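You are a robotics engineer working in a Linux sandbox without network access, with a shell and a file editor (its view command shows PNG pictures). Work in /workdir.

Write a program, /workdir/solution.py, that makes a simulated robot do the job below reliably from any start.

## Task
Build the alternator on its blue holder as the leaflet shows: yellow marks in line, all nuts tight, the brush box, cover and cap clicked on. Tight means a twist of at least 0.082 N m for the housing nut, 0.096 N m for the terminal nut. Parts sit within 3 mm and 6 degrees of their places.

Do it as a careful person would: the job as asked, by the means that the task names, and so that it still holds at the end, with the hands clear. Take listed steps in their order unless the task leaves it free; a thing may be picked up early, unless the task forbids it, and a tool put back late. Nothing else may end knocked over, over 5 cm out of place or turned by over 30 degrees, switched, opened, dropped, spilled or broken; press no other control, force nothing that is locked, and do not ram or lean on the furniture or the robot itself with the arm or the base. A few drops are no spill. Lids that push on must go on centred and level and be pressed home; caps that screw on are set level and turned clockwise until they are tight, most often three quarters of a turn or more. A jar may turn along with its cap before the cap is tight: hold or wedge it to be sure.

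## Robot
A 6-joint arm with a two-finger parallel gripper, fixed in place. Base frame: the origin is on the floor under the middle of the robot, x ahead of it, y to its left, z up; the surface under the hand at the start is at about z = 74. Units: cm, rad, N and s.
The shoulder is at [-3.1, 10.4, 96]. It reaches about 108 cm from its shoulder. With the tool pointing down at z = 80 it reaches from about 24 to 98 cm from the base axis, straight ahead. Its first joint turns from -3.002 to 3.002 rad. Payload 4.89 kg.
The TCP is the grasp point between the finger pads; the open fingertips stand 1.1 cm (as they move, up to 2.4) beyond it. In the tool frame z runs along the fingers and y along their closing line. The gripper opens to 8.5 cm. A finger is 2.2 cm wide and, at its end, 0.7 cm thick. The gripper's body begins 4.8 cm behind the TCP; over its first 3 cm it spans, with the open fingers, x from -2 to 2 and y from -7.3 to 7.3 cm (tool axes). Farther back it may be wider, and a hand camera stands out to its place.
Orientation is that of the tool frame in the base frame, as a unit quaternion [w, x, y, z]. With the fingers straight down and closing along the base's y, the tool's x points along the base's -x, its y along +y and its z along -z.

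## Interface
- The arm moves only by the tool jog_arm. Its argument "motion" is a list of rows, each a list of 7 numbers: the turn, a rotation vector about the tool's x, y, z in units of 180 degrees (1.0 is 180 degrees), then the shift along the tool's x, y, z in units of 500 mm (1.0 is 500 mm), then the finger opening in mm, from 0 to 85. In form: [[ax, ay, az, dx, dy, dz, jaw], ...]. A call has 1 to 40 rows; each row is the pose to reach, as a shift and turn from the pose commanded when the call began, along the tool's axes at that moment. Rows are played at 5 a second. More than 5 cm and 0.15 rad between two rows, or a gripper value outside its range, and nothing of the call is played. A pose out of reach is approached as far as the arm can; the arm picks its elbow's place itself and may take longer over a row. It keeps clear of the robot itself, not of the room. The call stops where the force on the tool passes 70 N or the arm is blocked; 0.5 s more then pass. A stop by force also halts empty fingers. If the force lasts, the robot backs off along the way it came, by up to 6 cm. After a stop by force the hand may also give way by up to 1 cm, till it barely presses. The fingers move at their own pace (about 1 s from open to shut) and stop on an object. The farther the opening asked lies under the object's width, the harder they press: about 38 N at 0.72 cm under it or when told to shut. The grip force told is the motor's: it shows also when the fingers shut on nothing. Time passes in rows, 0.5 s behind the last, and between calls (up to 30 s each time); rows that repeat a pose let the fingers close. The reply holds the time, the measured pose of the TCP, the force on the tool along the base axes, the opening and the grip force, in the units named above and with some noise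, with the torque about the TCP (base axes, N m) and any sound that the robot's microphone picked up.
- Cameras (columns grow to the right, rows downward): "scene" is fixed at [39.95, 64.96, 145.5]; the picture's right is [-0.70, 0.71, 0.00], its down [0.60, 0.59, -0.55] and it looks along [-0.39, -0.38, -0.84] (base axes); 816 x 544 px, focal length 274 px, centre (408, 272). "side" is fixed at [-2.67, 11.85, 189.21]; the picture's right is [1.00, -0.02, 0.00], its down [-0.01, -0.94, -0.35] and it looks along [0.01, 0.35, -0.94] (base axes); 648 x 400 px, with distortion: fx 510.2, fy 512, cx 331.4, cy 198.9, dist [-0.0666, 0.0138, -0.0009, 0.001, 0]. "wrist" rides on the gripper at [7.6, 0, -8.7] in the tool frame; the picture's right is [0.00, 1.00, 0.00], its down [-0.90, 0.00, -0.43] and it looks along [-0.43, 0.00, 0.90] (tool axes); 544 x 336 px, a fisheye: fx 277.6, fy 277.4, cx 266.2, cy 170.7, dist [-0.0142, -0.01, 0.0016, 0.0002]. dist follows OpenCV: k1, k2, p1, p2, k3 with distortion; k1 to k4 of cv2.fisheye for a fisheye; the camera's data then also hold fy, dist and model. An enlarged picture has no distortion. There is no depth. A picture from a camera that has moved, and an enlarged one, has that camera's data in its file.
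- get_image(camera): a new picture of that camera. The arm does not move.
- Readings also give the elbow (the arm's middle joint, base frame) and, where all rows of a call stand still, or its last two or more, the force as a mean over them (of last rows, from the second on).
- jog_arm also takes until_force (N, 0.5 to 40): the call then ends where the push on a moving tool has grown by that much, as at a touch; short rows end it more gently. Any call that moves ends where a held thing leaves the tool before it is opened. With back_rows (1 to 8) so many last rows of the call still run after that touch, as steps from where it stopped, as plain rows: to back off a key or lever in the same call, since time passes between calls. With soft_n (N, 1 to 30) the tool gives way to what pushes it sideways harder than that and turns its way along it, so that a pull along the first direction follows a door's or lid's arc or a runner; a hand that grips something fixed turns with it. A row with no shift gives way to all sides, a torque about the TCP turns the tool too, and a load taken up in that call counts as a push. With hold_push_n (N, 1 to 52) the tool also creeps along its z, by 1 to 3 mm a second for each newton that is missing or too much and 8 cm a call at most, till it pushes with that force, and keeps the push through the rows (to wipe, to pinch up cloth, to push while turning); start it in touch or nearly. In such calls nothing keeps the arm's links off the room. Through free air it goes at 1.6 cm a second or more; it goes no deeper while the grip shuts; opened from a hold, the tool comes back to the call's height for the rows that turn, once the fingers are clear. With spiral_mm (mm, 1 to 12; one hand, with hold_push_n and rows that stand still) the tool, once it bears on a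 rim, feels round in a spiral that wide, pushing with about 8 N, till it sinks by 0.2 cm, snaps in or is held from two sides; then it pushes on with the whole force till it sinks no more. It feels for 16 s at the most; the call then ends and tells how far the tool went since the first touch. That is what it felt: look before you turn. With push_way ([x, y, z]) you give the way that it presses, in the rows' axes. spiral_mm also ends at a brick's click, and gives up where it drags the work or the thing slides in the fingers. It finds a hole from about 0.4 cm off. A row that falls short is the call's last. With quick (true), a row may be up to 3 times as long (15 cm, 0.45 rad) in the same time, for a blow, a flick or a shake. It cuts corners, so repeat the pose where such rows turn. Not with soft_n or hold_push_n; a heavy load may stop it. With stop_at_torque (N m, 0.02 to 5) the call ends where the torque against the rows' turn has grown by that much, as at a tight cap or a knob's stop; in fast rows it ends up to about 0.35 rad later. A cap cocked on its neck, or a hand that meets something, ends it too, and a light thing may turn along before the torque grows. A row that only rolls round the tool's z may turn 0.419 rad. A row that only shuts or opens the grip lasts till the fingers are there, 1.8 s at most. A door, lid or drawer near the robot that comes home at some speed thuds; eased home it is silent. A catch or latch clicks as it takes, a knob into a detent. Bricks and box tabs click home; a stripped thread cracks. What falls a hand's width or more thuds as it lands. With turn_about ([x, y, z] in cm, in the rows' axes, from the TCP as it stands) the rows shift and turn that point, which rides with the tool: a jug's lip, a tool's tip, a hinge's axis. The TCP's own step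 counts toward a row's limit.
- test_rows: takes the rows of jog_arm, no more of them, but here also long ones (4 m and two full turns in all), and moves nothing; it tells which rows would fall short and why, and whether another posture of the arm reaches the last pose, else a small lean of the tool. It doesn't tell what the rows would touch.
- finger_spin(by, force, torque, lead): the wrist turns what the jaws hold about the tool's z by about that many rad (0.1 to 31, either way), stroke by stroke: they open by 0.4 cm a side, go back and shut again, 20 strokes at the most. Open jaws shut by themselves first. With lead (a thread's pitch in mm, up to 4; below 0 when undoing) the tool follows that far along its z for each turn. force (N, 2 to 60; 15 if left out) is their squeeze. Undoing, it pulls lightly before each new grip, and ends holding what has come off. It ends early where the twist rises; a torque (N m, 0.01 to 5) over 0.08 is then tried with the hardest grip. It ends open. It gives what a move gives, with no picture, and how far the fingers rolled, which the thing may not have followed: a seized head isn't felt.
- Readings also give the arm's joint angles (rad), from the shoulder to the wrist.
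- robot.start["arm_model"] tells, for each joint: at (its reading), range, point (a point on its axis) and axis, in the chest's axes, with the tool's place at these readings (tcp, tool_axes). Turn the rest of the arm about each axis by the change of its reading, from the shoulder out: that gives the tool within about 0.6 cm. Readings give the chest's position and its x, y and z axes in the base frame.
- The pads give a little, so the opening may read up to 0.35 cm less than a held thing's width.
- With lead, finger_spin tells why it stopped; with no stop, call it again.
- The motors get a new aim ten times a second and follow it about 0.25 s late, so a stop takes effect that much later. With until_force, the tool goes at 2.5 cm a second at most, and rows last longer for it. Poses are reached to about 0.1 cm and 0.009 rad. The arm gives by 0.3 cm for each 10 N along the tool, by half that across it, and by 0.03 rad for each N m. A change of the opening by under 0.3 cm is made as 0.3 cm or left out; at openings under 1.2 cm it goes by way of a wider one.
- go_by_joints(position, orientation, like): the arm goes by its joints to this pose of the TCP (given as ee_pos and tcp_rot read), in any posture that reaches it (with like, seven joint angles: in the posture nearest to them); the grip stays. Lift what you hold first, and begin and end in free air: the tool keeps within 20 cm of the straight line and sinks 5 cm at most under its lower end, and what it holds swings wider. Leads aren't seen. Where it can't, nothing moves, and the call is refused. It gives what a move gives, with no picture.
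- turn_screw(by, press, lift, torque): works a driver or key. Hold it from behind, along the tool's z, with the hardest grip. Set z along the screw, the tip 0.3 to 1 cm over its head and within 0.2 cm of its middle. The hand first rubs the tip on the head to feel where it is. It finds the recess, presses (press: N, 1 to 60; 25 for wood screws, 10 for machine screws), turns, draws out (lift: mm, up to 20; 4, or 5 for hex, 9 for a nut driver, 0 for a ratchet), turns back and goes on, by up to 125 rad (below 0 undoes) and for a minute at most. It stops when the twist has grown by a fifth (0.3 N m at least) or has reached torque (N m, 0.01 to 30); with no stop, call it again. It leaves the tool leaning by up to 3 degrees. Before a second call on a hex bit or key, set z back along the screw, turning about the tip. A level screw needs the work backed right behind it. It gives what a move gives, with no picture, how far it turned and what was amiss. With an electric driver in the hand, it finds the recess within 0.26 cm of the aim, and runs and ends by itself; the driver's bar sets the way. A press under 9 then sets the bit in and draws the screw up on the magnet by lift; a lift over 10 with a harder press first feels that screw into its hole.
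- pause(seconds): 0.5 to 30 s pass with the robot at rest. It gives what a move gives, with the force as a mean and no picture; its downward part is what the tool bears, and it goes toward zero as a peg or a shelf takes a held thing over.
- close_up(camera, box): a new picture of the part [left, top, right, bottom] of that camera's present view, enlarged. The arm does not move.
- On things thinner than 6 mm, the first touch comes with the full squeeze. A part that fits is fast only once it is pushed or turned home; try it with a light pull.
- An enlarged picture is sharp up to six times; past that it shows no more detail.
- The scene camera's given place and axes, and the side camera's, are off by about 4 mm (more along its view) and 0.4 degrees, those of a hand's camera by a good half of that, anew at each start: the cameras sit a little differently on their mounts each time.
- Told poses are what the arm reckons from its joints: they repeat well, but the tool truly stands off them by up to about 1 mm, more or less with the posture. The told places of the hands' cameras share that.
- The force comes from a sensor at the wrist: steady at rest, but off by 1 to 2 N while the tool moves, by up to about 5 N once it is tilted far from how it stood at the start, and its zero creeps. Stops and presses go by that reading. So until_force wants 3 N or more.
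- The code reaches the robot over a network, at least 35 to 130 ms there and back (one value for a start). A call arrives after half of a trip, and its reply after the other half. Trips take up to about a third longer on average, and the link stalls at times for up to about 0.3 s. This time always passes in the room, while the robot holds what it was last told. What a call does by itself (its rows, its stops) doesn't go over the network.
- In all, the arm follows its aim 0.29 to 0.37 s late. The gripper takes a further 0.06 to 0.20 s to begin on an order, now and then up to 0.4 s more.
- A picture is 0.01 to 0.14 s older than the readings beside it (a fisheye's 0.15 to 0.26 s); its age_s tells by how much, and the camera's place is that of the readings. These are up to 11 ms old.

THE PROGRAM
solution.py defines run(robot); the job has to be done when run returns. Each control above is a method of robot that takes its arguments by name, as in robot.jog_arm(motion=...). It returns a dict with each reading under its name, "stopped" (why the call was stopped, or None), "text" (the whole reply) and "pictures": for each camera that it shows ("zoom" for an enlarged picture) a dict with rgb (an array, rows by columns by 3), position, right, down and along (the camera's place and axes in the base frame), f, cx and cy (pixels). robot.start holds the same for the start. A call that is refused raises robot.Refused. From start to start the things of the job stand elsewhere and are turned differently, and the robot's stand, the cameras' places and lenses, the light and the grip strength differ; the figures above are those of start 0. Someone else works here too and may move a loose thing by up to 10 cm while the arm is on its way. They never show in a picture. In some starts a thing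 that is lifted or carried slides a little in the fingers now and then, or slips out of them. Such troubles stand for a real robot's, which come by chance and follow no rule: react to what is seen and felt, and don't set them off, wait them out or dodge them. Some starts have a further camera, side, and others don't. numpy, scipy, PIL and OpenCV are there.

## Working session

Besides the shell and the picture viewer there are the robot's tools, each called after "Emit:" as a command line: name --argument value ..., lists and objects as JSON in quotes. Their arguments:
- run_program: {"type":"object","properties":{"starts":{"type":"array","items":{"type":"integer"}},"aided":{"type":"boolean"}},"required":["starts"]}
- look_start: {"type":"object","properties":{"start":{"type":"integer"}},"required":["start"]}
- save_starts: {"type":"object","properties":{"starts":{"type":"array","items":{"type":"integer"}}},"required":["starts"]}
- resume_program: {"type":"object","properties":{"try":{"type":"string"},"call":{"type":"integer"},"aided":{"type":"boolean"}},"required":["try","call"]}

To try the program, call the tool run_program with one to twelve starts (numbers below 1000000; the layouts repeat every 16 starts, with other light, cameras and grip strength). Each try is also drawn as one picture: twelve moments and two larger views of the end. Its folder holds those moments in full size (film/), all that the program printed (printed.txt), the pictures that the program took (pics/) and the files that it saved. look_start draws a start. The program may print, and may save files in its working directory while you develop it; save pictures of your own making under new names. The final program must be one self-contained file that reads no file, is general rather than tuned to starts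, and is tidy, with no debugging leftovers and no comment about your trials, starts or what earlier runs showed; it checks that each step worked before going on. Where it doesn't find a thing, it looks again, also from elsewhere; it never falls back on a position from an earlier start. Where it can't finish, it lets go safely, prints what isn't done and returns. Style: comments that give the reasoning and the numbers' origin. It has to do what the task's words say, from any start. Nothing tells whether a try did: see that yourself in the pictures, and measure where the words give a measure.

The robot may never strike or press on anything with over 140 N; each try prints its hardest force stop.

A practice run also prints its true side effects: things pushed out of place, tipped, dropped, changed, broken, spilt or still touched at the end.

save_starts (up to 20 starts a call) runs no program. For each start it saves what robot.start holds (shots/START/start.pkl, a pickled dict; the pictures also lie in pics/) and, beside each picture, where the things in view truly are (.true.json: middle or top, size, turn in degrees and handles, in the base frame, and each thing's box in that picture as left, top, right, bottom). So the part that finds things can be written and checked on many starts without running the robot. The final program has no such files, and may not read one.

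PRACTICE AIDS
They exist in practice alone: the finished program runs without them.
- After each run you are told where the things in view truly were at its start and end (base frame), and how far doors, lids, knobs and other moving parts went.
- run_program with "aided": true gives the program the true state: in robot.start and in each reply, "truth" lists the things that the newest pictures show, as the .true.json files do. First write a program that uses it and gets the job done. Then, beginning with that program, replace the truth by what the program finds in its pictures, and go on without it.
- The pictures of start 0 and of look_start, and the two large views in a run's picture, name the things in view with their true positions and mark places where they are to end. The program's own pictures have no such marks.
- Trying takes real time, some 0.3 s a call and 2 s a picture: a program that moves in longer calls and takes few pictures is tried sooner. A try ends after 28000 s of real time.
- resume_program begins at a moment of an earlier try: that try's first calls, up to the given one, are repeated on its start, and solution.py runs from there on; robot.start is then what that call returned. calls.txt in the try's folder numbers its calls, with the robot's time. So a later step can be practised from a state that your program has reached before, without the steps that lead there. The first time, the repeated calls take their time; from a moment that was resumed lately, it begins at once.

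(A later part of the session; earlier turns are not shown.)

```bash
cd /workdir; cat src/c_wmap.py src/e_part.py
```

```text
# ------------------------------------------------------------------------------------------
# The bench from above: colours tell where to look for each part, and what stands in the way
# ------------------------------------------------------------------------------------------

LOG = []  #D
WOOD, GREY, PALE, DARK, BRASS, COPPER, RED, BLUE = range(8)

# For each part, plainest first: the height of its face, the radius from which on the bench is
# bare, and rings round its axis: (colour, inner radius, outer radius, share of that colour).
LOOKS = {
    "slip ring housing": (3.5, 7.2, [(PALE, 1.2, 5.3, 1.0)]),
    "drive end housing": (2.5, 7.2, [(PALE, 1.0, 5.3, 0.7)]),
    "cover": (3.5, 6.2, [(DARK, 0.0, 5.1, 0.9)]),
    "stator": (4.2, 6.0, [(COPPER, 3.95, 4.6, 0.8)]),
    "rectifier": (1.0, 5.4, [(GREY, 2.4, 4.6, 0.5), (RED, 2.6, 3.6, 0.1), (WOOD, 0.0, 1.8, 0.8)]),
    "rotor": (8.3, 4.8, [(GREY, 0.0, 3.6, 1.0), (DARK, 2.4, 3.6, 0.25)]),
    "regulator": (1.0, 2.5, [(BLUE, 0.0, 1.7, 0.5)]),
    "bush": (1.8, 1.9, [(RED, 0.0, 0.9, 1.0)]),
    "brush box": (1.8, 3.3, [(COPPER, 0.0, 1.2, 1.0)]),
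    "large bearing": (1.0, 2.5, [(GREY, 0.8, 1.7, 1.0), (DARK, 1.1, 1.4, 0.3), (PALE, 0.8, 1.7, 0.15)]),
    "sleeve": (0.8, 2.4, [(GREY, 1.0, 1.6, 0.7)]),
    "small bearing": (0.8, 2.1, [(RED, 0.7, 1.3, 0.7)]),
    "housing nut": (0.8, 1.5, [(BRASS, 0.0, 0.7, 0.55)]),
    "cap": (1.0, 1.6, [(DARK, 0.0, 0.7, 0.8)]),
    "terminal nut": (0.8, 1.6, [(COPPER, 0.0, 0.8, 0.3)]),
}


def ramp(value, zero, one):
    return np.clip((value - zero) / (one - zero), 0, 1)


def tints(view):
    """Red over green, blue over green and brightness, as logarithms: a cast only shifts them."""
    logs = np.log(cv2.GaussianBlur(view.rgb.astype(np.float32), (0, 0), 0.8) + 6)
    return np.dstack([logs[..., 0] - logs[..., 1], logs[..., 2] - logs[..., 1], logs[..., 1]])


def wood_tint(views, spots):
    """Most of the spots are bare bench, so their median is the wood."""
    return np.median(np.vstack([view.sample(tints(view), spots[None])[view.shows(spots[None])]
                                for view in views]), axis=0)


def colour_maps(view, wood):
    """How far each pixel is of each colour.  Sheen pales a colour but keeps its hue."""
    red, blue, light = (tints(view) - wood).transpose(2, 0, 1)
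    bare = np.hypot(red, blue) < 0.06
    light = light - (np.median(light[bare]) if bare.mean() > 0.02 else 0)     # exposure varies
    red, blue = red + 0.165, blue - 0.185                                       # wood against steel
    depth, hue = np.hypot(red, blue), np.degrees(np.arctan2(-blue, red))

    def of_hue(middle, half, least):
        return ramp(np.abs(hue - middle), half + 5, half - 3) * ramp(depth, 0.7 * least, least)

    # Where red is overexposed, copper turns yellow.
    unclipped = ramp(cv2.GaussianBlur(view.rgb[..., 0], (0, 0), 0.8).astype(np.float32), 240, 220)

    # Seen from straight above, copper gleams in the wood's own colour, but brighter than its grain gets.
    coarse = np.clip(128 + 80 * light[::4, ::4], 0, 255).astype(np.uint8)
    around = cv2.resize(cv2.medianBlur(coarse, 15), light.shape[::-1]) / 80 - 1.6
    gleam = ramp(light - around, 0.12, 0.2) * of_hue(47, 16, 0.12)
    grey = ramp(depth, 0.13, 0.08)
    # Wooden blocks are of a deeper colour than the bench, or brighter for their depth.
    bench = of_hue(47, 14, 0.12) * ramp(depth + 0.22 * np.maximum(light, -0.2), 0.41, 0.36)
    return np.dstack([bench * (1 - gleam), grey, grey * ramp(light, -0.25, 0.1), grey * ramp(light, 0.0, -0.25),
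                      of_hue(80, 16, 0.25) * unclipped, np.maximum(of_hue(42, 16, 0.48), 0.5 * gleam),
                      of_hue(0, 16, 0.22), of_hue(-125, 35, 0.25)]).astype(np.float32)


def blue_spots(pictures, shoulder, height):
    """Places within reach where a fixed camera shows a blue patch amid wood, the likeliest first."""
    grid = np.arange(-100.0, 100.0)
    points = np.dstack([*np.meshgrid(grid, grid), np.full((200, 200), height + 1.5)])
    away = np.linalg.norm((points - shoulder)[..., :2], axis=2)
    score = np.zeros(away.shape)
    for name in set(pictures) - {"wrist"}:
        view = View(pictures[name])
        red, green, blue = np.log(view.sample(view.rgb, points).astype(np.float32) + 8).transpose(2, 0, 1)
        shown = view.shows(points).astype(np.float32)
        patch = cv2.GaussianBlur(shown * (blue - red > 0.35) * (blue - green > 0.08), (0, 0), 4)
        wood = cv2.GaussianBlur(shown * (red - blue > 0.15) * (red > green), (0, 0), 12)
        score += patch * (0.05 + wood) * (away > 35) * (away < 90)
    while score.max() > 0.04:
        best = points[np.unravel_index(score.argmax(), score.shape)]
        yield best - 1.5 * UP
        score[np.linalg.norm(points - best, axis=2) < 14] = 0


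class Chart:
    """Views from several places, laid over one another in the holder's frame."""

    CELL = 0.2

    def __init__(self, views, frame, spots, wood):
        self.views, self.frame = views, frame
        self.colours = [colour_maps(view, wood) for view in views]
        self.bare = [cv2.erode(cv2.medianBlur(np.ascontiguousarray(colours[..., WOOD]), 5), np.ones((7, 7)))
                     for colours in self.colours]
        spots = frame.into(spots)
        self.low, self.high = np.round(spots.min(0)) - 12, np.round(spots.max(0)) + 12
        self.planes = {}
        self.tops = self.carve()
        # The leaflet, with its pictures of parts, and the wall are all that is both tall and wide.
        tall = cv2.morphologyEx((self.tops > 25).astype(np.uint8), cv2.MORPH_OPEN, np.ones((3, 3)))
        _, labels, stats, _ = cv2.connectedComponentsWithStats(tall)
        self.walls = (tall > 0) & (stats[labels, cv2.CC_STAT_AREA] > 150)
        self.from_walls = cv2.resize(cv2.distanceTransform((~self.walls).astype(np.uint8), cv2.DIST_L2, 5),
                                     self.grid(0.0, self.CELL).shape[1::-1])

    def grid(self, z, cell):
        x, y = np.meshgrid(*(np.arange(a + cell / 2, b, cell) for a, b in zip(self.low[:2], self.high[:2])))
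        return self.frame.out(np.dstack([x, y, np.full(x.shape, z)]))

    def plane(self, z):
        """The mean colours at a height, and where any of the views shows bare bench through it."""
        if z not in self.planes:
            points = self.grid(z, self.CELL)
            total, weights, empty = 0, 0.01, 0
            for view, colours, bare in zip(self.views, self.colours, self.bare):
                way = view.camera.p - points
                weight = view.shows(points) * way[..., 2] ** 2 / (way ** 2).sum(2)
                total += weight[..., None] * np.dstack([view.sample(colours[..., k:k + 4], points) for k in (0, 4)])
                weights += weight
                empty = np.maximum(empty, (weight > 0) * view.sample(bare, points))
            self.planes[z] = total / weights[..., None], empty
        return self.planes[z]

    def inside(self, circles, cell):
        """The cells of the grid that lie in any of the circles (x, y, radius)."""
        mask = np.zeros(self.grid(0.0, cell).shape[:2], np.uint8)
        for x, y, radius in circles:
            middle = (self.frame.into([x, y, self.frame.p[2]]) - self.low)[:2] / cell - 0.5
            cv2.circle(mask, [int(v) for v in 16 * middle], int(16 * radius / cell), 1, -1, shift=4)
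        return mask

    def ring_mean(self, image, inner, outer):
        steps = np.arange(-round(outer / self.CELL), round(outer / self.CELL) + 1) * self.CELL
        r = np.hypot(*np.meshgrid(steps, steps))
        ring = ((r >= inner) & (r <= outer)).astype(np.float32)
        return cv2.filter2D(image.astype(np.float32), -1, ring / ring.sum())

    def likely_places(self, name, taken):
        """The places whose colours suit the part best, outside the taken circles (x, y, radius)."""
        z, clear, rings = LOOKS[name]
        colours, empty = self.plane(z)
        points = self.grid(0.0, self.CELL)
        known = self.inside(taken, self.CELL)
        # A part stands by itself, and no view sees the bench through its face.
        around = self.ring_mean(np.maximum(np.maximum(empty, known), 0.5 * (self.from_walls < 1.5)), clear, clear + 0.8)
        score = (self.from_walls > 0.6 * clear) * (1 - known) * ramp(around, *((0.2, 0.5) if clear > 4 else (0.6, 0.9)))
        score *= ramp(self.ring_mean(1 - empty, *rings[0][1:3]), 0.2, 0.7 * rings[0][3] + 0.2)
        for colour, inner, outer, share in rings:
            mean = self.ring_mean(colours[..., colour] * (1 - known * (z < 5)), inner, outer)
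            score *= ramp(mean, 0, share) * (0.95 + 0.05 * mean)
        while score.max() > 0.1:
            best = np.unravel_index(score.argmax(), score.shape)
            yield float(score[best]), points[best]
            score[np.linalg.norm(points - points[best], axis=2) < max(2.0, rings[0][2])] = 0

    def pick(self, name, taken):
        """The best pose for the part by colours and outline together, or None."""
        best, choice = 0.15, None
        for _, (colours, place) in zip(range(12), self.likely_places(name, taken)):
            if colours > best:
                outline, pose = self.check(name, place)
                LOG.append((name, colours, outline, place))  #D
                if outline > 0.45 and colours * outline > best:
                    best, choice = colours * outline, pose
        return choice

    def check(self, name, place):
        """Fits the part's outline near a place, in the best views of it."""
        shape = SHAPES[name]
        points = place + shape.points
        views = [view for view in self.views if view.shows(points).mean() > 0.85]
        views = sorted(views, key=lambda view: norm((view.camera.p - place)[:2]))[:3]
        if not views:
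            return 0.0, None
        reach = 0.6 + 0.2 * np.abs(shape.points[:, :2]).max()
        poses = [fit(shape, pose, views[:1], ON_BENCH) for pose in search(shape, views[0], place, reach, 2)]
        # The views disagree by a few mm until the camera is calibrated, so each fits on its own.
        scores = [np.mean([support(shape, fit(shape, pose, [view], ON_BENCH, (0.3, 0.15, 0.08)), view)
                           for view in views]) for pose in poses]
        return max(scores), poses[int(np.argmax(scores))]

    def carve(self):
        """How high things stand on each square cm: all room is free through which bare wood shows."""
        layers = [self.grid(z, 1.0) for z in np.arange(0.5, 28.0)]
        free, shown = np.zeros(np.shape(layers)[:3], bool), False
        for view, bare in zip(self.views, self.bare):
            for k, layer in enumerate(layers):
                free[k] |= view.shows(layer) & (view.sample(bare, layer) > 0.8)
            shown |= view.shows(layers[0], 12)
        shown = cv2.erode(shown.astype(np.uint8), np.ones((5, 5)))
        tops = (np.cumprod(~free, axis=0).sum(0) * shown).astype(np.uint8)
        # Brown pictures on the leaflet pass for wood and cut slits into it; those are filled.
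        return np.where(tops > 0, cv2.morphologyEx(tops, cv2.MORPH_CLOSE, np.ones((5, 5))), 0)

    def obstacles(self, known):
        """Columns for all that stands outside the known circles.  Mere fringes of those are dropped."""
        rest = (self.tops > 0) * (1 - self.inside(known, 1.0))
        rest = (rest > 0) & (cv2.dilate(cv2.erode(rest, np.ones((2, 2))), np.ones((3, 3))) > 0)
        feet, tops = self.grid(0.0, 1.0), self.tops.astype(float)
        # No wood shows above the leaflet, so its slope is added here: it leans back by 30 degrees.
        y = self.frame.into(feet)[..., 1]
        behind = self.walls & (y > 0)
        if behind.any():
            fronts = np.where(behind, y, np.inf).min(0)[behind.any(0)]
            slope = 1.0 + 1.73 * np.maximum(y - np.percentile(fronts, 20), 0)
            near = (cv2.dilate(behind.astype(np.uint8), np.ones((1, 13))) > 0) & (slope > 1)
            tops = np.where(behind, slope, np.where(near, np.minimum(tops, slope), tops))
        return np.c_[feet[rest][:, :2], np.full(rest.sum(), 0.7), (feet[..., 2] + tops)[rest]]
# ------------------------------------------------------------------------------------------
# The parts: where the fingers take them and where they belong
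# ------------------------------------------------------------------------------------------

def every(step, first=0.0):
    return first + np.arange(round(2 * PI / step)) * step


class Grip:
    """Where the fingers take a part: its width there, their tips' height, and the hand's yaws."""

    def __init__(self, width, tips, yaws=(0.0,), at=(0, 0), spare=1.2):
        self.width, self.tips, self.yaws, self.at, self.spare = width, tips, yaws, at, spare

    def hand(self, yaw, lean=0.0):
        """The hand in the part's frame.  It leans about the closing line, so the pads stay flat on the part."""
        tips = hand_pose((*self.at, self.tips + 0.4 * abs(math.sin(lean))), yaw) @ Pose(R=turn([0, lean, 0]))
        # When leaning, the tips' low corner comes 0.4 cm from the part's middle, or it would miss a flat part.
        return tips @ Pose((0.7 * np.sign(lean), 0, -tip_reach(self.width)))


TERMINAL_WAY = math.atan2(TERMINAL[1], TERMINAL[0])
SQUARE = every(PI / 2)                      # between the four studs
PAST_TERMINAL = every(PI, TERMINAL_WAY)     # the hand's narrow side towards the terminal stud

# The first grip is the one to build with; the others serve to fetch a part from an awkward place.
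GRIPS = {
    "drive end housing": [Grip(4.5, 0.65, SQUARE, spare=1.0), Grip(0.56, 7.0, every(PI / 6), STUDS[0]),
                          Grip(0.56, 7.0, every(PI / 6), STUDS[2])],
    "large bearing": [Grip(3.5, 0.45)],
    "stator": [Grip(1.25, 1.9, every(PI), (0, 4.36), spare=1.4)],        # too wide to span: its wall
    "rotor": [Grip(1.2, 9.9, spare=2.0)],
    "small bearing": [Grip(2.8, 0.2)],
    "sleeve": [Grip(3.3, 0.2)],
    "slip ring housing": [Grip(2.9, 3.7, PAST_TERMINAL), Grip(0.57, 6.5, every(PI / 12), TERMINAL, spare=1.6)],
    "housing nut": [Grip(1.19, 0.25, [PI / 2], spare=1.0), Grip(1.19, 0.65, [PI / 2], spare=0.8)],
    "regulator": [Grip(1.39, 0.25)],
    "rectifier": [Grip(1.68, 1.2, every(PI / 6), TERMINAL)],
    "brush box": [Grip(3.7, 1.0, every(PI), (0, -0.71)),
                  Grip(2.28, 0.4, np.add.outer(every(PI, PI / 2), [-0.4, -0.2, 0, 0.2, 0.4]).ravel(), spare=1.0)],
    "cover": [Grip(3.37, 3.55, PAST_TERMINAL), Grip(3.37, 3.55, every(PI / 12))],
    "bush": [Grip(2.08, 1.65)],
    "terminal nut": [Grip(1.41, 0.45, [PI / 2], spare=1.0)],          # high, to clear the cover's boss
    "cap": [Grip(1.49, 0.4)],
}


# Where each part belongs: the height of its foot over the holder's, its place, how it may be
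# turned (for round parts: the hand's yaw), and from how high above it is lowered.
SEATS = {
    "drive end housing": (3.55, (0, 0), [0.0], 3.0),
    "large bearing": (4.05, (0, 0), SQUARE, 2.0),
    "stator": (5.55, (0, 0), SQUARE, 8.5),
    "rotor": (1.05, (0, 0), SQUARE, 9.0),
    "small bearing": (10.5, (0, 0), SQUARE, 5.0),
    "sleeve": (10.55, (0, 0), SQUARE, 5.0),
    "slip ring housing": (8.47, (0, 0), [0.0], 7.0),
    "housing nut": (12.02, None, None, 3.0),
    "regulator": (12.03, REGULATOR_AT, every(PI), 1.8),
    "rectifier": (12.03, (0, 0), [0.0], 8.2),
    "brush box": (13.1, (0, 0), [0.0], 2.6),
    "cover": (12.03, (0, 0), [0.0], 4.2),
    "bush": (13.9, TERMINAL, PAST_TERMINAL, 6.2),
    "terminal nut": (16.23, TERMINAL, None, 4.0),
    "cap": (17.2, TERMINAL, PAST_TERMINAL, 3.0),
}


class Part:
    def __init__(self, name, pose=None):
        self.name, self.pose = name, pose
        self.shape = SHAPES[name]
        self.built = False
        self.stud, self.tight = None, False     # of a nut
        self.missed = []                        # places where a close look did not find it
        points = self.shape.points
        self.middle = (points.min(0) + points.max(0)) / 2
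        self.size = float(np.linalg.norm(points - self.middle, axis=1).max())
        self.height = max(top for *_, top in self.shape.bulk)

    def columns(self):
        return self.shape.columns(self.pose)

    def footprint(self, margin):
        """Circles round it.  The taller it is, the farther its image spreads in slanting views."""
        columns = self.columns()
        return np.c_[columns[:, :2], columns[:, 2] + margin + 0.15 * np.minimum(columns[:, 3] - self.pose.p[2], 5)]

    def alike(self):
        """All the poses in which it stands just the same."""
        return [self.pose @ Pose.level((0, 0, 0), a) for a in every(self.shape.period or PI / 12)]
```

```bash
cd /workdir; cat src/d_arm.py src/f_scout.py
```

```text
# ------------------------------------------------------------------------------------------
# The arm: paths, guarded moves and the fingers
# ------------------------------------------------------------------------------------------

WIDE_OPEN = 8.5
ROW_SHIFT, ROW_TURN = 4.5, 0.14     # a little under the 5 cm and 0.15 rad that a row may take
ROLL_LIMIT = 2.85                   # the last joint ends at 3.05 rad
HARD_GRIP = 0.8                     # this far under a thing's width the fingers press with all of 38 N
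# The joints move in steps, so the readings scatter this much round the commanded pose.
SCATTER = np.diag([0.035, 0.035, 0.035, 0.0025, 0.0025, 0.004]) ** 2


def hand_pose(p, yaw):
    """Fingers straight down.  The camera looks along heading(yaw); they close across it."""
    return Pose(p, turn(yaw * UP) @ np.diag([-1.0, 1.0, -1.0]))


def hand_yaw(pose):
    return Pose(R=pose.R * [-1, 1, -1]).yaw


@functools.lru_cache(maxsize=None)
def hand_points(opening, step=0.7):
    """Points all over fingers, knuckles, palm, wrist and what it carries, in the tool frame."""
    tip, half = tip_reach(opening), opening / 2

    def steps(a, b):
        return np.linspace(a, b, 1 + math.ceil(abs(b - a) / step))

    def frame(x0, x1, y0, y1, z):
        return ([(x, y, z) for x in steps(x0, x1) for y in (y0, y1, -y0, -y1)]
                + [(x, side * y, z) for x in (x0, x1) for y in steps(y0, y1) for side in (-1, 1)])

    # Cuts through a finger, from its root to its tip: z, half its width, its inner and outer y.
    cuts = np.array([(-9.5, 2.0, 0.0, 5.5), (-6.2, 2.0, 0.0, 6.3 + half / 4), (tip - 4.6, 2.0, half, half + 3.1),
                     (tip - 4.0, 2.0, half, half + 2.6), (tip - 3.4, 1.4, half, half + 2.0),
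                     (tip - 2.2, 1.1, half, half + 1.0), (tip, 1.1, half, half + 0.8)])
    points = []
    for z in np.r_[steps(-9.5, tip), cuts[:, 0]]:
        wide, inner, outer = (np.interp(z, cuts[:, 0], cuts[:, k]) for k in (1, 2, 3))
        points += frame(-wide, wide, inner, outer, z)
    for z, r in ((-6.5, 3.8), (-9.0, 4.0), (-12.0, 4.6), (-16.0, 5.0), (-20.0, 5.5), (-25.0, 6.5)):
        points += [r * heading(a / r) + z * UP for a in steps(0, 2 * PI * r)]
    for z in (-7.8, -12.0):     # the camera on its bracket, and the box opposite to it
        points += [(x, y, z) for x in steps(3.7, 10.4) for y in steps(-2.6, 2.6)]
        points += [(x, y, z) for x in steps(-5.7, -3.7) for y in steps(-1.9, 1.9)]
    return np.unique(np.round(points, 2), axis=0)


def beside(points, columns):
    """The columns (x, y, radius, top) near the points, and each point's distance from their walls."""
    low, high, reach = points[:, :2].min(0), points[:, :2].max(0), columns[:, 2:3] + 2.0
    near = ((columns[:, :2] > low - reach) & (columns[:, :2] < high + reach)).all(1)
    columns = columns[near & (columns[:, 3] > points[:, 2].min() - 2.0)]
    return columns, cdist(points[:, :2], columns[:, :2]) - columns[:, 2]


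def gap(points, columns):
    """How near the points come to any of the columns, up to 2 cm."""
    columns, aside = beside(points, columns)
    return float(np.maximum(aside, points[:, 2:] - columns[:, 3]).min(initial=2.0))


def lift_needed(points, columns):
    """How far the points must rise to pass the columns by 2 cm."""
    columns, aside = beside(points, columns)
    return float((columns[:, 3] + 2.0 - points[:, 2:])[aside < 2.0].max(initial=0.0))


class Arm:
    def __init__(self, robot):
        self.robot = robot
        self.read(robot.start)
        self.aim, self.doubt = self.tool, SCATTER       # the commanded pose, and its covariance
        self.jaw = WIDE_OPEN                            # the opening asked for
        self.shoulder = np.array(robot.start["chest position"]) + robot.start["arm_model"]["point"][0]

    def read(self, reply):
        w, x, y, z = reply["tcp_rot"]
        self.tool = Pose(reply["ee_pos"], Rotation.from_quat([x, y, z, w]).as_matrix())
        self.opening = reply["grip_width"]
        self.force = np.array(reply.get("mean force", reply["ft_force"]), float)
        self.torque = np.array(reply["wrist_torque"], float)
        self.stopped = reply["stopped"] or ""
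        self.heard = str(reply.get("heard", ""))
        self.short = any(key.startswith("out of reach") for key in reply)

    # From the arm model: the wrist's centre lies 24.2 cm behind the TCP, 13.33 cm beside the
    # arm's plane and 9.97 cm from the forearm's end; the two long links make 81.7 cm.

    def _wrist(self, p, way):
        """For fingers at p that point along `way`: the tool's x at no roll, and the arm's stretch."""
        wrist = p - 24.2 * way - self.shoulder
        first = math.atan2(wrist[1], wrist[0]) - math.asin(min(1.0, 13.33 / norm(wrist[:2])))
        across = heading(first + PI / 2)
        link = np.cross(across, way)
        link /= norm(link)
        return link, norm(wrist + 9.97 * link - 13.33 * across)

    def roll(self, pose):
        """The last joint's angle at that pose."""
        link, _ = self._wrist(pose.p, pose.R[:, 2])
        return math.atan2(np.cross(link, pose.R[:, 0]) @ pose.R[:, 2], link @ pose.R[:, 0])

    def rolled(self, p, roll, way=-UP):
        x = turn(roll * way) @ self._wrist(np.asarray(p, float), way)[0]
        return Pose(p, np.array([x, np.cross(way, x), way]).T)

    def spare_reach(self, pose):
        return 80.5 - self._wrist(pose.p, pose.R[:, 2])[1]

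    def reaches(self, pose):
        return self.spare_reach(pose) > 0 and abs(self.roll(pose)) < ROLL_LIMIT

    def polar(self, p):
        x, y, _ = p - self.shoulder
        return math.hypot(x, y), math.atan2(y, x)

    def _rows(self, poses, jaws):
        back = self.aim.inverse()
        steps = [back @ pose for pose in poses]
        return [[*map(float, rotvec(step.R) / PI), *map(float, step.p / 50), 10.0 * float(jaw)]
                for step, jaw in zip(steps, jaws)]

    def _track(self, aim):
        """Rows count from the commanded pose, which is not told: a Kalman filter follows it."""
        swing = np.eye(6)
        swing[:3, 3:] = np.cross(np.eye(3), aim.p - self.aim.p).T
        self.aim, self.doubt = aim, swing @ self.doubt @ swing.T + 0.03 * SCATTER
        if norm(self.force[:2]) < 2.5 and self.force[2] < 3.0:      # nothing bends the arm
            gain = self.doubt @ np.linalg.inv(self.doubt + SCATTER)
            step = gain @ np.r_[self.tool.p - aim.p, rotvec(self.tool.R @ aim.R.T)]
            self.aim = Pose(aim.p + step[:3], turn(step[3:]) @ aim.R)
            self.doubt = self.doubt - gain @ self.doubt

    def _lose_track(self):
        """After the robot has steered by itself.  It gives by 0.03 cm for each newton."""
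        self.aim, self.doubt = self.tool.shifted(-0.03 * max(self.force[2], 0) * UP), 25 * SCATTER

    def _send(self, poses, jaws, **how):
        self.read(self.robot.jog_arm(motion=self._rows(poses, jaws), **how))
        way = poses[-1].p - self.aim.p
        if "on the row's line" in self.stopped and norm(way) > 0.01:
            self._track(Pose(self.aim.p + way * ((self.tool.p - self.aim.p) @ way) / (way @ way), poses[-1].R))
        elif self.stopped or self.short or "hold_push_n" in how:
            self._lose_track()
        else:
            self._track(poses[-1])
        return not (self.stopped or self.short)

    def play(self, poses, **how):
        """Plays poses as rows.  Tells whether all were played."""
        while poses:
            poses = self.line(self.aim, poses[0], 4.95, 0.149) + poses[1:]
            if not self._send(poses[:40], [self.jaw] * 40, **how):
                return False
            poses = poses[40:]
        return True

    @staticmethod
    def line(start, goal, shift=ROW_SHIFT, angle=ROW_TURN):
        way, spin = goal.p - start.p, rotvec(goal.R @ start.R.T)
        n = max(1, math.ceil(norm(way) / shift), math.ceil(norm(spin) / angle))
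        return [Pose(start.p + way * k / n, turn(spin * k / n) @ start.R) for k in range(1, n + 1)]

    def move(self, goal, shift=ROW_SHIFT):
        """Straight through free air."""
        self.follow(self.line(self.aim, goal, shift))

    def feel(self, goal, force=5.0, shift=0.25):
        """Straight to the goal or to a touch.  Tells whether it got there."""
        return self.play(self.line(self.aim, goal, shift, 0.05), until_force=force)

    def press(self, force, rows=6, **how):
        self.play([self.aim] * rows, hold_push_n=force, **how)

    def rest(self, seconds=0.5):
        self.read(self.robot.pause(seconds=seconds))

    def fingers(self, opening):
        self.jaw = min(WIDE_OPEN, max(0.0, opening))
        self.play([self.aim] * 2)

    @staticmethod
    def rolls(start, angle):
        """Rows that only roll, and so may turn by 0.419 rad each.  Clockwise from above is positive."""
        n = max(1, math.ceil(abs(angle) / 0.41))
        return [start @ Pose.level((0, 0, 0), angle * k / n) for k in range(1, n + 1)]

    def stroke(self, angle, **how):
        """Rolls with the fingers shut.  Tells whether it went all the way."""
        return self._send(self.rolls(self.aim, angle), [self.jaw] * 40, **how)

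    def regrip(self, goal, wide, tight):
        """Opens, shifts and rolls to the goal, and shuts again."""
        roll = self.roll(self.aim)
        start = self.rolled(goal.p, roll)
        rolls = self.rolls(start, self.roll(goal) - roll)
        self.jaw = tight
        # The arm follows 0.3 s late: one row at rest lets it arrive before the fingers do.
        return self._send([self.aim, start] + rolls + [rolls[-1]] * 2, [wide] * (len(rolls) + 3) + [tight])

    def route(self, goal, columns, points, near, far, swing):
        """A path round the base, between the radii near and far, that rises just enough to clear the columns.

        A far end is left or approached at a slant, by that swing in bearing."""
        ends = []
        for pose in (self.aim, goal):
            r, bearing = self.polar(pose.p)
            ends.append(np.r_[r, bearing, self.roll(pose), turn(-bearing * UP) @ pose.R[:, 2]])
        out = [np.r_[np.clip(end[0], near, far), end[1] + swing * (end[0] > far), end[2:]] for end in ends]
        track = [ends[0]]
        for a, b in zip([ends[0]] + out, out + [ends[1]]):
            change = np.abs(b - a)
            n = math.ceil(max(math.hypot(change[0], change[1] * max(a[0], b[0])) / 3.2,
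                              (abs(b[1] - a[1] - b[2] + a[2]) + norm(change[3:])) / 0.125) - 1e-6)
            track += [a + (b - a) * k / n for k in range(1, n + 1)]
        poses = []
        for r, bearing, roll, *way in track:
            p = (self.shoulder + r * heading(bearing)) * [1, 1, 0] + min(self.aim.p[2], goal.p[2]) * UP
            pose = self.rolled(p, roll, turn(bearing * UP) @ way / norm(way))
            poses.append(pose.raised(lift_needed(pose.out(points), columns)))
        need = np.array([self.aim.p[2]] + [pose.p[2] for pose in poses] + [goal.p[2]])
        # One hump; each height is taken a step early and left a step late, as the arm cuts corners.
        need = np.maximum(np.maximum(need[:-2], need[2:]), need[1:-1])
        heights = np.minimum(np.maximum.accumulate(need), np.maximum.accumulate(need[::-1])[::-1])
        path, last = [], self.aim
        for pose, z in zip(poses, heights):
            pose = pose.raised(z - pose.p[2])
            path += self.line(last, pose, 4.8, 0.145)
            last = pose
        return path + self.line(last, goal, 3.0)

    def passable(self, path):
        """The stretch is reckoned here; whether the robot is in its own way, only the robot knows."""
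        if min(map(self.spare_reach, path)) < -0.3:
            return False
        if all(r > 52 and abs(bearing) < 2.4 for r, bearing in (self.polar(pose.p) for pose in path)):
            return True
        rows = np.array(self._rows(path[::-math.ceil(len(path) / 40)][::-1], [self.jaw] * 40))
        # The test takes turns literally, so past 180 degrees they must go on instead of flipping over.
        for last, row in zip(rows, rows[1:]):
            if last[:3] @ row[:3] < -0.25:
                row[:3] *= 1 - 2 / norm(row[:3])
        return "would fall short" not in self.robot.test_rows(motion=rows.tolist())["text"]

    def plan(self, goal, columns, load=np.zeros((0, 3)), then=()):
        """A path to the goal from which the poses `then` can be reached too, or None."""
        points = np.vstack([hand_points(round(self.jaw, 1), 1.5), hand_points(round(self.opening, 1), 1.5), load])
        for detour in ((0, 200, 0), (45, 200, 0), (55, 200, 0), (50, 68, 0), (50, 68, 0.3), (50, 68, -0.3)):
            path = self.route(goal, columns, points, *detour)
            if self.passable(path + list(then)):
                return path + [goal]
        return None

    def follow(self, path):
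        if path is None:
            raise Trouble("there is no way for the arm")
        if not self.play(path):
            raise Trouble(f"the arm did not get through: {self.stopped or 'out of reach'}")


class Eye:
    """The wrist camera."""

    def __init__(self, robot, arm):
        self.robot, self.arm = robot, arm
        picture = robot.start["pictures"]["wrist"]
        self.lens = {key: picture[key] for key in ("f", "fy", "cx", "cy", "dist")}
        self.size = np.array(picture["rgb"].shape[1::-1])
        self.mount = arm.tool.inverse() @ camera_pose(picture)
        self.fix = Pose()

    def look(self, point, radius):
        """An enlarged picture of all that lies within `radius` of a point."""
        q = (self.arm.tool @ self.mount).into(point)
        off = math.atan2(norm(q[:2]), q[2])
        bent = off * (1 + sum(k * off ** (2 * n + 2) for n, k in enumerate(self.lens["dist"])))
        middle = bent * q[:2] / max(norm(q[:2]), 1e-9) * [self.lens["f"], self.lens["fy"]]
        middle = np.clip(middle + [self.lens["cx"], self.lens["cy"]], 10, self.size - 10)
        # Past six times, an enlargement shows nothing more.
        half = max(self.lens["f"] * math.atan(radius / norm(q)), self.size[0] / 12)
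        half = np.minimum(half, np.minimum(middle, self.size - middle))
        return self.enlarge([*(middle - half), *(middle + half)])

    def enlarge(self, box):
        picture = self.robot.close_up(camera="wrist", box=[int(round(v)) for v in box])["pictures"]["zoom"]
        return View(picture, self.arm.tool, self.arm.opening, self.fix)

    def look_around(self):
        """Two overlapping pictures of the upper two thirds of the view, which the fingers leave free."""
        width, height = self.size
        return [self.enlarge([width * left, 0, width * (left + 0.48), height * 0.68]) for left in (0.08, 0.43)]

    def takes_in(self, hand, points):
        """Which points `look_around` would show well from that pose of the hand."""
        x, y, z = (hand @ self.mount).into(points).T
        return (np.abs(x) < 0.72 * z) & (y > -0.58 * z) & (y < 0.08 * z)


# ------------------------------------------------------------------------------------------
# Scouting: the holder, the camera's true place, the parts and all else on the bench
# ------------------------------------------------------------------------------------------

SURVEY_HEIGHT = 34.0    # clear of the leaflet, which is 26 cm tall
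LEAFLET_SAFE = 28.0


class Scout:
    """Arm and eye, with what they know of the bench."""

    def __init__(self, robot):
        self.robot = robot
        self.arm = Arm(robot)
        self.eye = Eye(robot, self.arm)
        self.bench = 74.0
        self.holder = Part("holder")
        self.parts = [Part(name) for name in LOOKS for _ in range(4 if name == "housing nut" else 1)]
        # Columns for all that is no part of this job.  Until it is charted, it may be anywhere.
        self.others = np.array([[0.0, 0.0, 200.0, self.bench + LEAFLET_SAFE]])
        self.spots = self.wood = None
        self.held = self.in_hand = None     # the part in the fingers, and its pose in the tool frame

    def standing(self, but=None):
        return [part for part in [self.holder] + self.parts if part.pose and part not in (but, self.held)]

    def columns(self, but=None):
        return np.vstack([self.others] + [part.columns() for part in self.standing(but)])

    def plan(self, goal, then=()):
        load = self.in_hand.out(self.held.shape.underside()) if self.held else np.zeros((0, 3))
        # Someone may have moved a loose part by 10 cm: long ways keep that far from the tall ones if they can.
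        doubts = [[*part.pose.p[:2], part.size + 10, part.pose.p[2] + part.height] for part in self.standing()
                  if part.height > 8 and not part.built and norm((goal.p - self.arm.aim.p)[:2]) > 20]
        return (doubts and self.arm.plan(goal, np.vstack([self.columns(), doubts]), load, then)
                or self.arm.plan(goal, self.columns(), load, then))

    def go(self, goal):
        self.arm.follow(self.plan(goal))

    def go_to_any(self, goals):
        """To the first of the goals that the arm has a way to.  Tells whether there was one."""
        for goal in goals:
            path = self.arm.reaches(goal) and self.plan(goal)
            if path:
                self.arm.follow(path)
                return True
        return False

    def drawn_back(self, hand, opening=WIDE_OPEN):
        """The hand, drawn back along its fingers until it is 2 cm clear of everything."""
        points, columns = hand_points(round(opening, 1), 1.5), self.columns()
        for _ in range(30):
            if lift_needed(hand.out(points), columns) < 0.05:
                break
            hand = hand @ Pose((0, 0, -1.0))
        return hand

    def find_holder(self):
        arm, pictures = self.arm, self.robot.start["pictures"]
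        for swing in (0.7, -1.4, 0.7):
            for spot in itertools.islice(blue_spots(pictures, arm.shoulder, self.bench), 3):
                hand = arm.rolled(spot + SURVEY_HEIGHT * UP, 1.3)
                if self.go_to_any([hand.shifted(4 * hand.R[:, 0])]):
                    view = self.eye.look(spot, 19)
                    score, pose = find(self.holder.shape, view, spot, 8.0)
                    note("holder", self.holder, pose, view, score)  #D
                    if score > 0.6:
                        self.holder.pose = pose
                        return
            # The arm itself may have hidden it from the fixed cameras.
            self.go_to_any([self.lookout(55, arm.polar(arm.tool.p)[1] + swing, 0.0)])
            pictures = {name: self.robot.get_image(camera=name)["pictures"][name] for name in pictures}
        raise Trouble("the blue holder was not found")

    def lookout(self, radius, bearing, roll):
        foot = (self.arm.shoulder + radius * heading(bearing)) * [1, 1, 0]
        return self.arm.rolled(foot + (self.bench + SURVEY_HEIGHT) * UP, roll)

    def look_over(self, spots, roll):
        """Views of all those spots of the bench, from as few places as will do."""
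        arm = self.arm
        middle = arm.polar(spots.mean(0))[1]
        hands = [self.lookout(r, middle + a, roll) for r in (49, 58, 67, 76) for a in np.arange(-1.0, 1.01, 0.1)]
        sees = np.array([self.eye.takes_in(hand, spots) for hand in hands])
        chosen, todo = [], sees.any(0)
        while todo.sum() > 0.015 * len(spots):
            # Spots that few places show come first, or they would each need one of their own.
            best = np.argmax((sees[:, todo] / sees[:, todo].sum(0)).sum(1))
            chosen.append(hands[best])
            todo &= ~sees[best]
        chosen.sort(key=lambda hand: arm.polar(hand.p)[1])
        if chosen and norm(chosen[0].p - arm.tool.p) > norm(chosen[-1].p - arm.tool.p):
            chosen.reverse()
        arm.jaw, views = WIDE_OPEN, []
        for hand in chosen:
            r, bearing = arm.polar(hand.p)
            if self.go_to_any([hand, self.lookout(r + 8, bearing, roll)]):
                views += self.eye.look_around()
        for k, view in enumerate(views): dump(f"s{CALLS[0]:04d}_{k:02d}", view)  #D
        if not views:
            raise Trouble("the bench could not be looked over")
        return views

    def taken(self, but=None):
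        """Circles in which no missing part need be looked for."""
        # The rotor's body stands high enough for a small part to lie beneath it.
        return np.vstack([[[*self.holder.pose.out([x, 0, 0])[:2], 5.4] for x in (-4, 0, 4)]]
                         + [[[*part.pose.p[:2], 1.5]] if part.name == "rotor" else part.footprint(0.35)
                            for part in self.standing(but)])

    def read_bench(self, views):
        chart = Chart(views, self.holder.pose, self.spots, self.wood)
        for part in self.parts:
            part.pose = None
        for part in self.parts:
            part.pose = chart.pick(part.name, self.taken())
        known = np.vstack([self.taken()] + [part.footprint(1.2) for part in self.standing()])
        others = chart.obstacles(known)
        # Beyond the bench's front edge no wood shows either, but nothing stands there.
        self.others = others[np.linalg.norm(others[:, :2] - self.arm.shoulder[:2], axis=1) > 24]
        say("missing", [part.name for part in self.parts if not part.pose])  #D

    def survey(self):
        self.find_holder()
        # The kit is laid out within an arm's length of its holder.
        spots = self.holder.pose.out([(x, y, 0) for x in range(-45, 46, 3) for y in range(-28, 31, 3)])
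        self.spots = spots[[24 < self.arm.polar(spot)[0] < 104 for spot in spots]]
        views = self.look_over(self.spots, 1.3)
        self.wood = wood_tint(views, self.spots)
        self.read_bench(views)
        self.calibrate()
        for view in views:
            view.correct(self.eye.fix)
        self.read_bench(views)

    def search_for(self, part):
        """Looks for a part that is not where it was: first nearby, from two sides, then everywhere."""
        areas = [self.spots]
        if part.pose:
            steps = np.arange(-12.0, 12.1, 3.0)
            last = part.pose.p * [1, 1, 0] + self.bench * UP
            areas.insert(0, last + [(x, y, 0) for x in steps for y in steps if math.hypot(x, y) < 13.5])
        # A place that two close looks have refuted is not the part's, whatever it seems from afar.
        refuted = [[*p[:2], 1.5] for p in part.missed if sum(norm(p - q) < 1.5 for q in part.missed) > 1]
        taken = np.vstack([self.taken(but=part), *refuted])
        for spots in areas:
            views = []
            for roll in (-1.3, 1.3):
                views += self.look_over(spots, roll)
                pose = Chart(views, self.holder.pose, spots, self.wood).pick(part.name, taken)
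                say("search", part.name, pose and pose.p)  #D
                if pose:
                    charted, part.pose = not part.pose, pose
                    if charted:     # as an unknown thing, which it is no longer
                        own = part.footprint(1.2)
                        self.others = self.others[(cdist(self.others[:, :2], own[:, :2]) > own[:, 2]).all(1)]
                    return
        raise GiveUp(f"the {part.name} was not found")

    def calibrate(self):
        """Finds the holder's exact pose, and how the camera really sits on the hand."""
        arm, holder = self.arm, self.holder
        views = []
        # Opposite rolls tell the camera's offset, two heights its aim, two distances its roll.
        for roll, height, back in ((2.35, 12, 0), (0.8, 24, -4), (-0.8, 12, 4), (-2.35, 24, 2)):
            hand = arm.rolled(holder.pose.p + height * UP, roll)
            self.go(self.drawn_back(hand.shifted(hand.R[:, 0] * (back - 4))))
            arm.rest()
            views.append(self.eye.look(holder.pose.p + 3 * UP, 9.0))
        # Pictures do not tell the camera's height over the fingertips; a touch on the ring does.
        arm.jaw = 0.0
        around = np.vstack([self.columns(but=holder), holder.columns()[holder.columns()[:, 3] > self.bench + 3.7]])
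        spots = [holder.pose @ hand_pose(3.48 * heading(a) + (3.52 + tip_reach(0)) * UP, yaw)
                 for a in every(PI / 4) for yaw in every(PI / 4)]
        spot = max(filter(arm.reaches, spots), key=lambda spot: gap(spot.out(hand_points(0.0)), around)
                   - 0.1 * abs(arm.roll(spot) - arm.roll(arm.tool)))
        self.go(spot.raised(2.0))
        if arm.feel(spot.raised(-1.0), 4.0, 0.15):
            raise GiveUp("the holder's ring was not felt")
        self.bench = holder.pose.p[2] + arm.tool.p[2] - spot.p[2]
        arm.move(spot.raised(4.0))
        # Only its two unlike pins tell the holder's ends apart, so both ways round are tried.
        fits = []
        for flip in (0.0, PI):
            pose, fix = Pose.level([*holder.pose.p[:2], self.bench], holder.pose.yaw + flip), Pose()
            for view in views:
                view.correct(fix)
            for windows in ((0.8, 0.5, 0.3, 0.2, 0.12), (0.1, 0.07, 0.05, 0.04)):
                pose, fix = fit(holder.shape, pose, views, (1, 1, 0.01, 0.003, 0.003, 0.1), windows, fix=fix)
            fits.append((np.mean([support(holder.shape, pose, view) for view in views]), pose, fix))
        score, holder.pose, self.eye.fix = max(fits, key=lambda entry: entry[0])
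        say("calibrated", [round(entry[0], 3) for entry in fits], holder.pose.p, holder.pose.yaw, self.eye.fix.p, rotvec(self.eye.fix.R))  #D
        if score < 0.5:
            raise GiveUp("the holder could not be measured")
```

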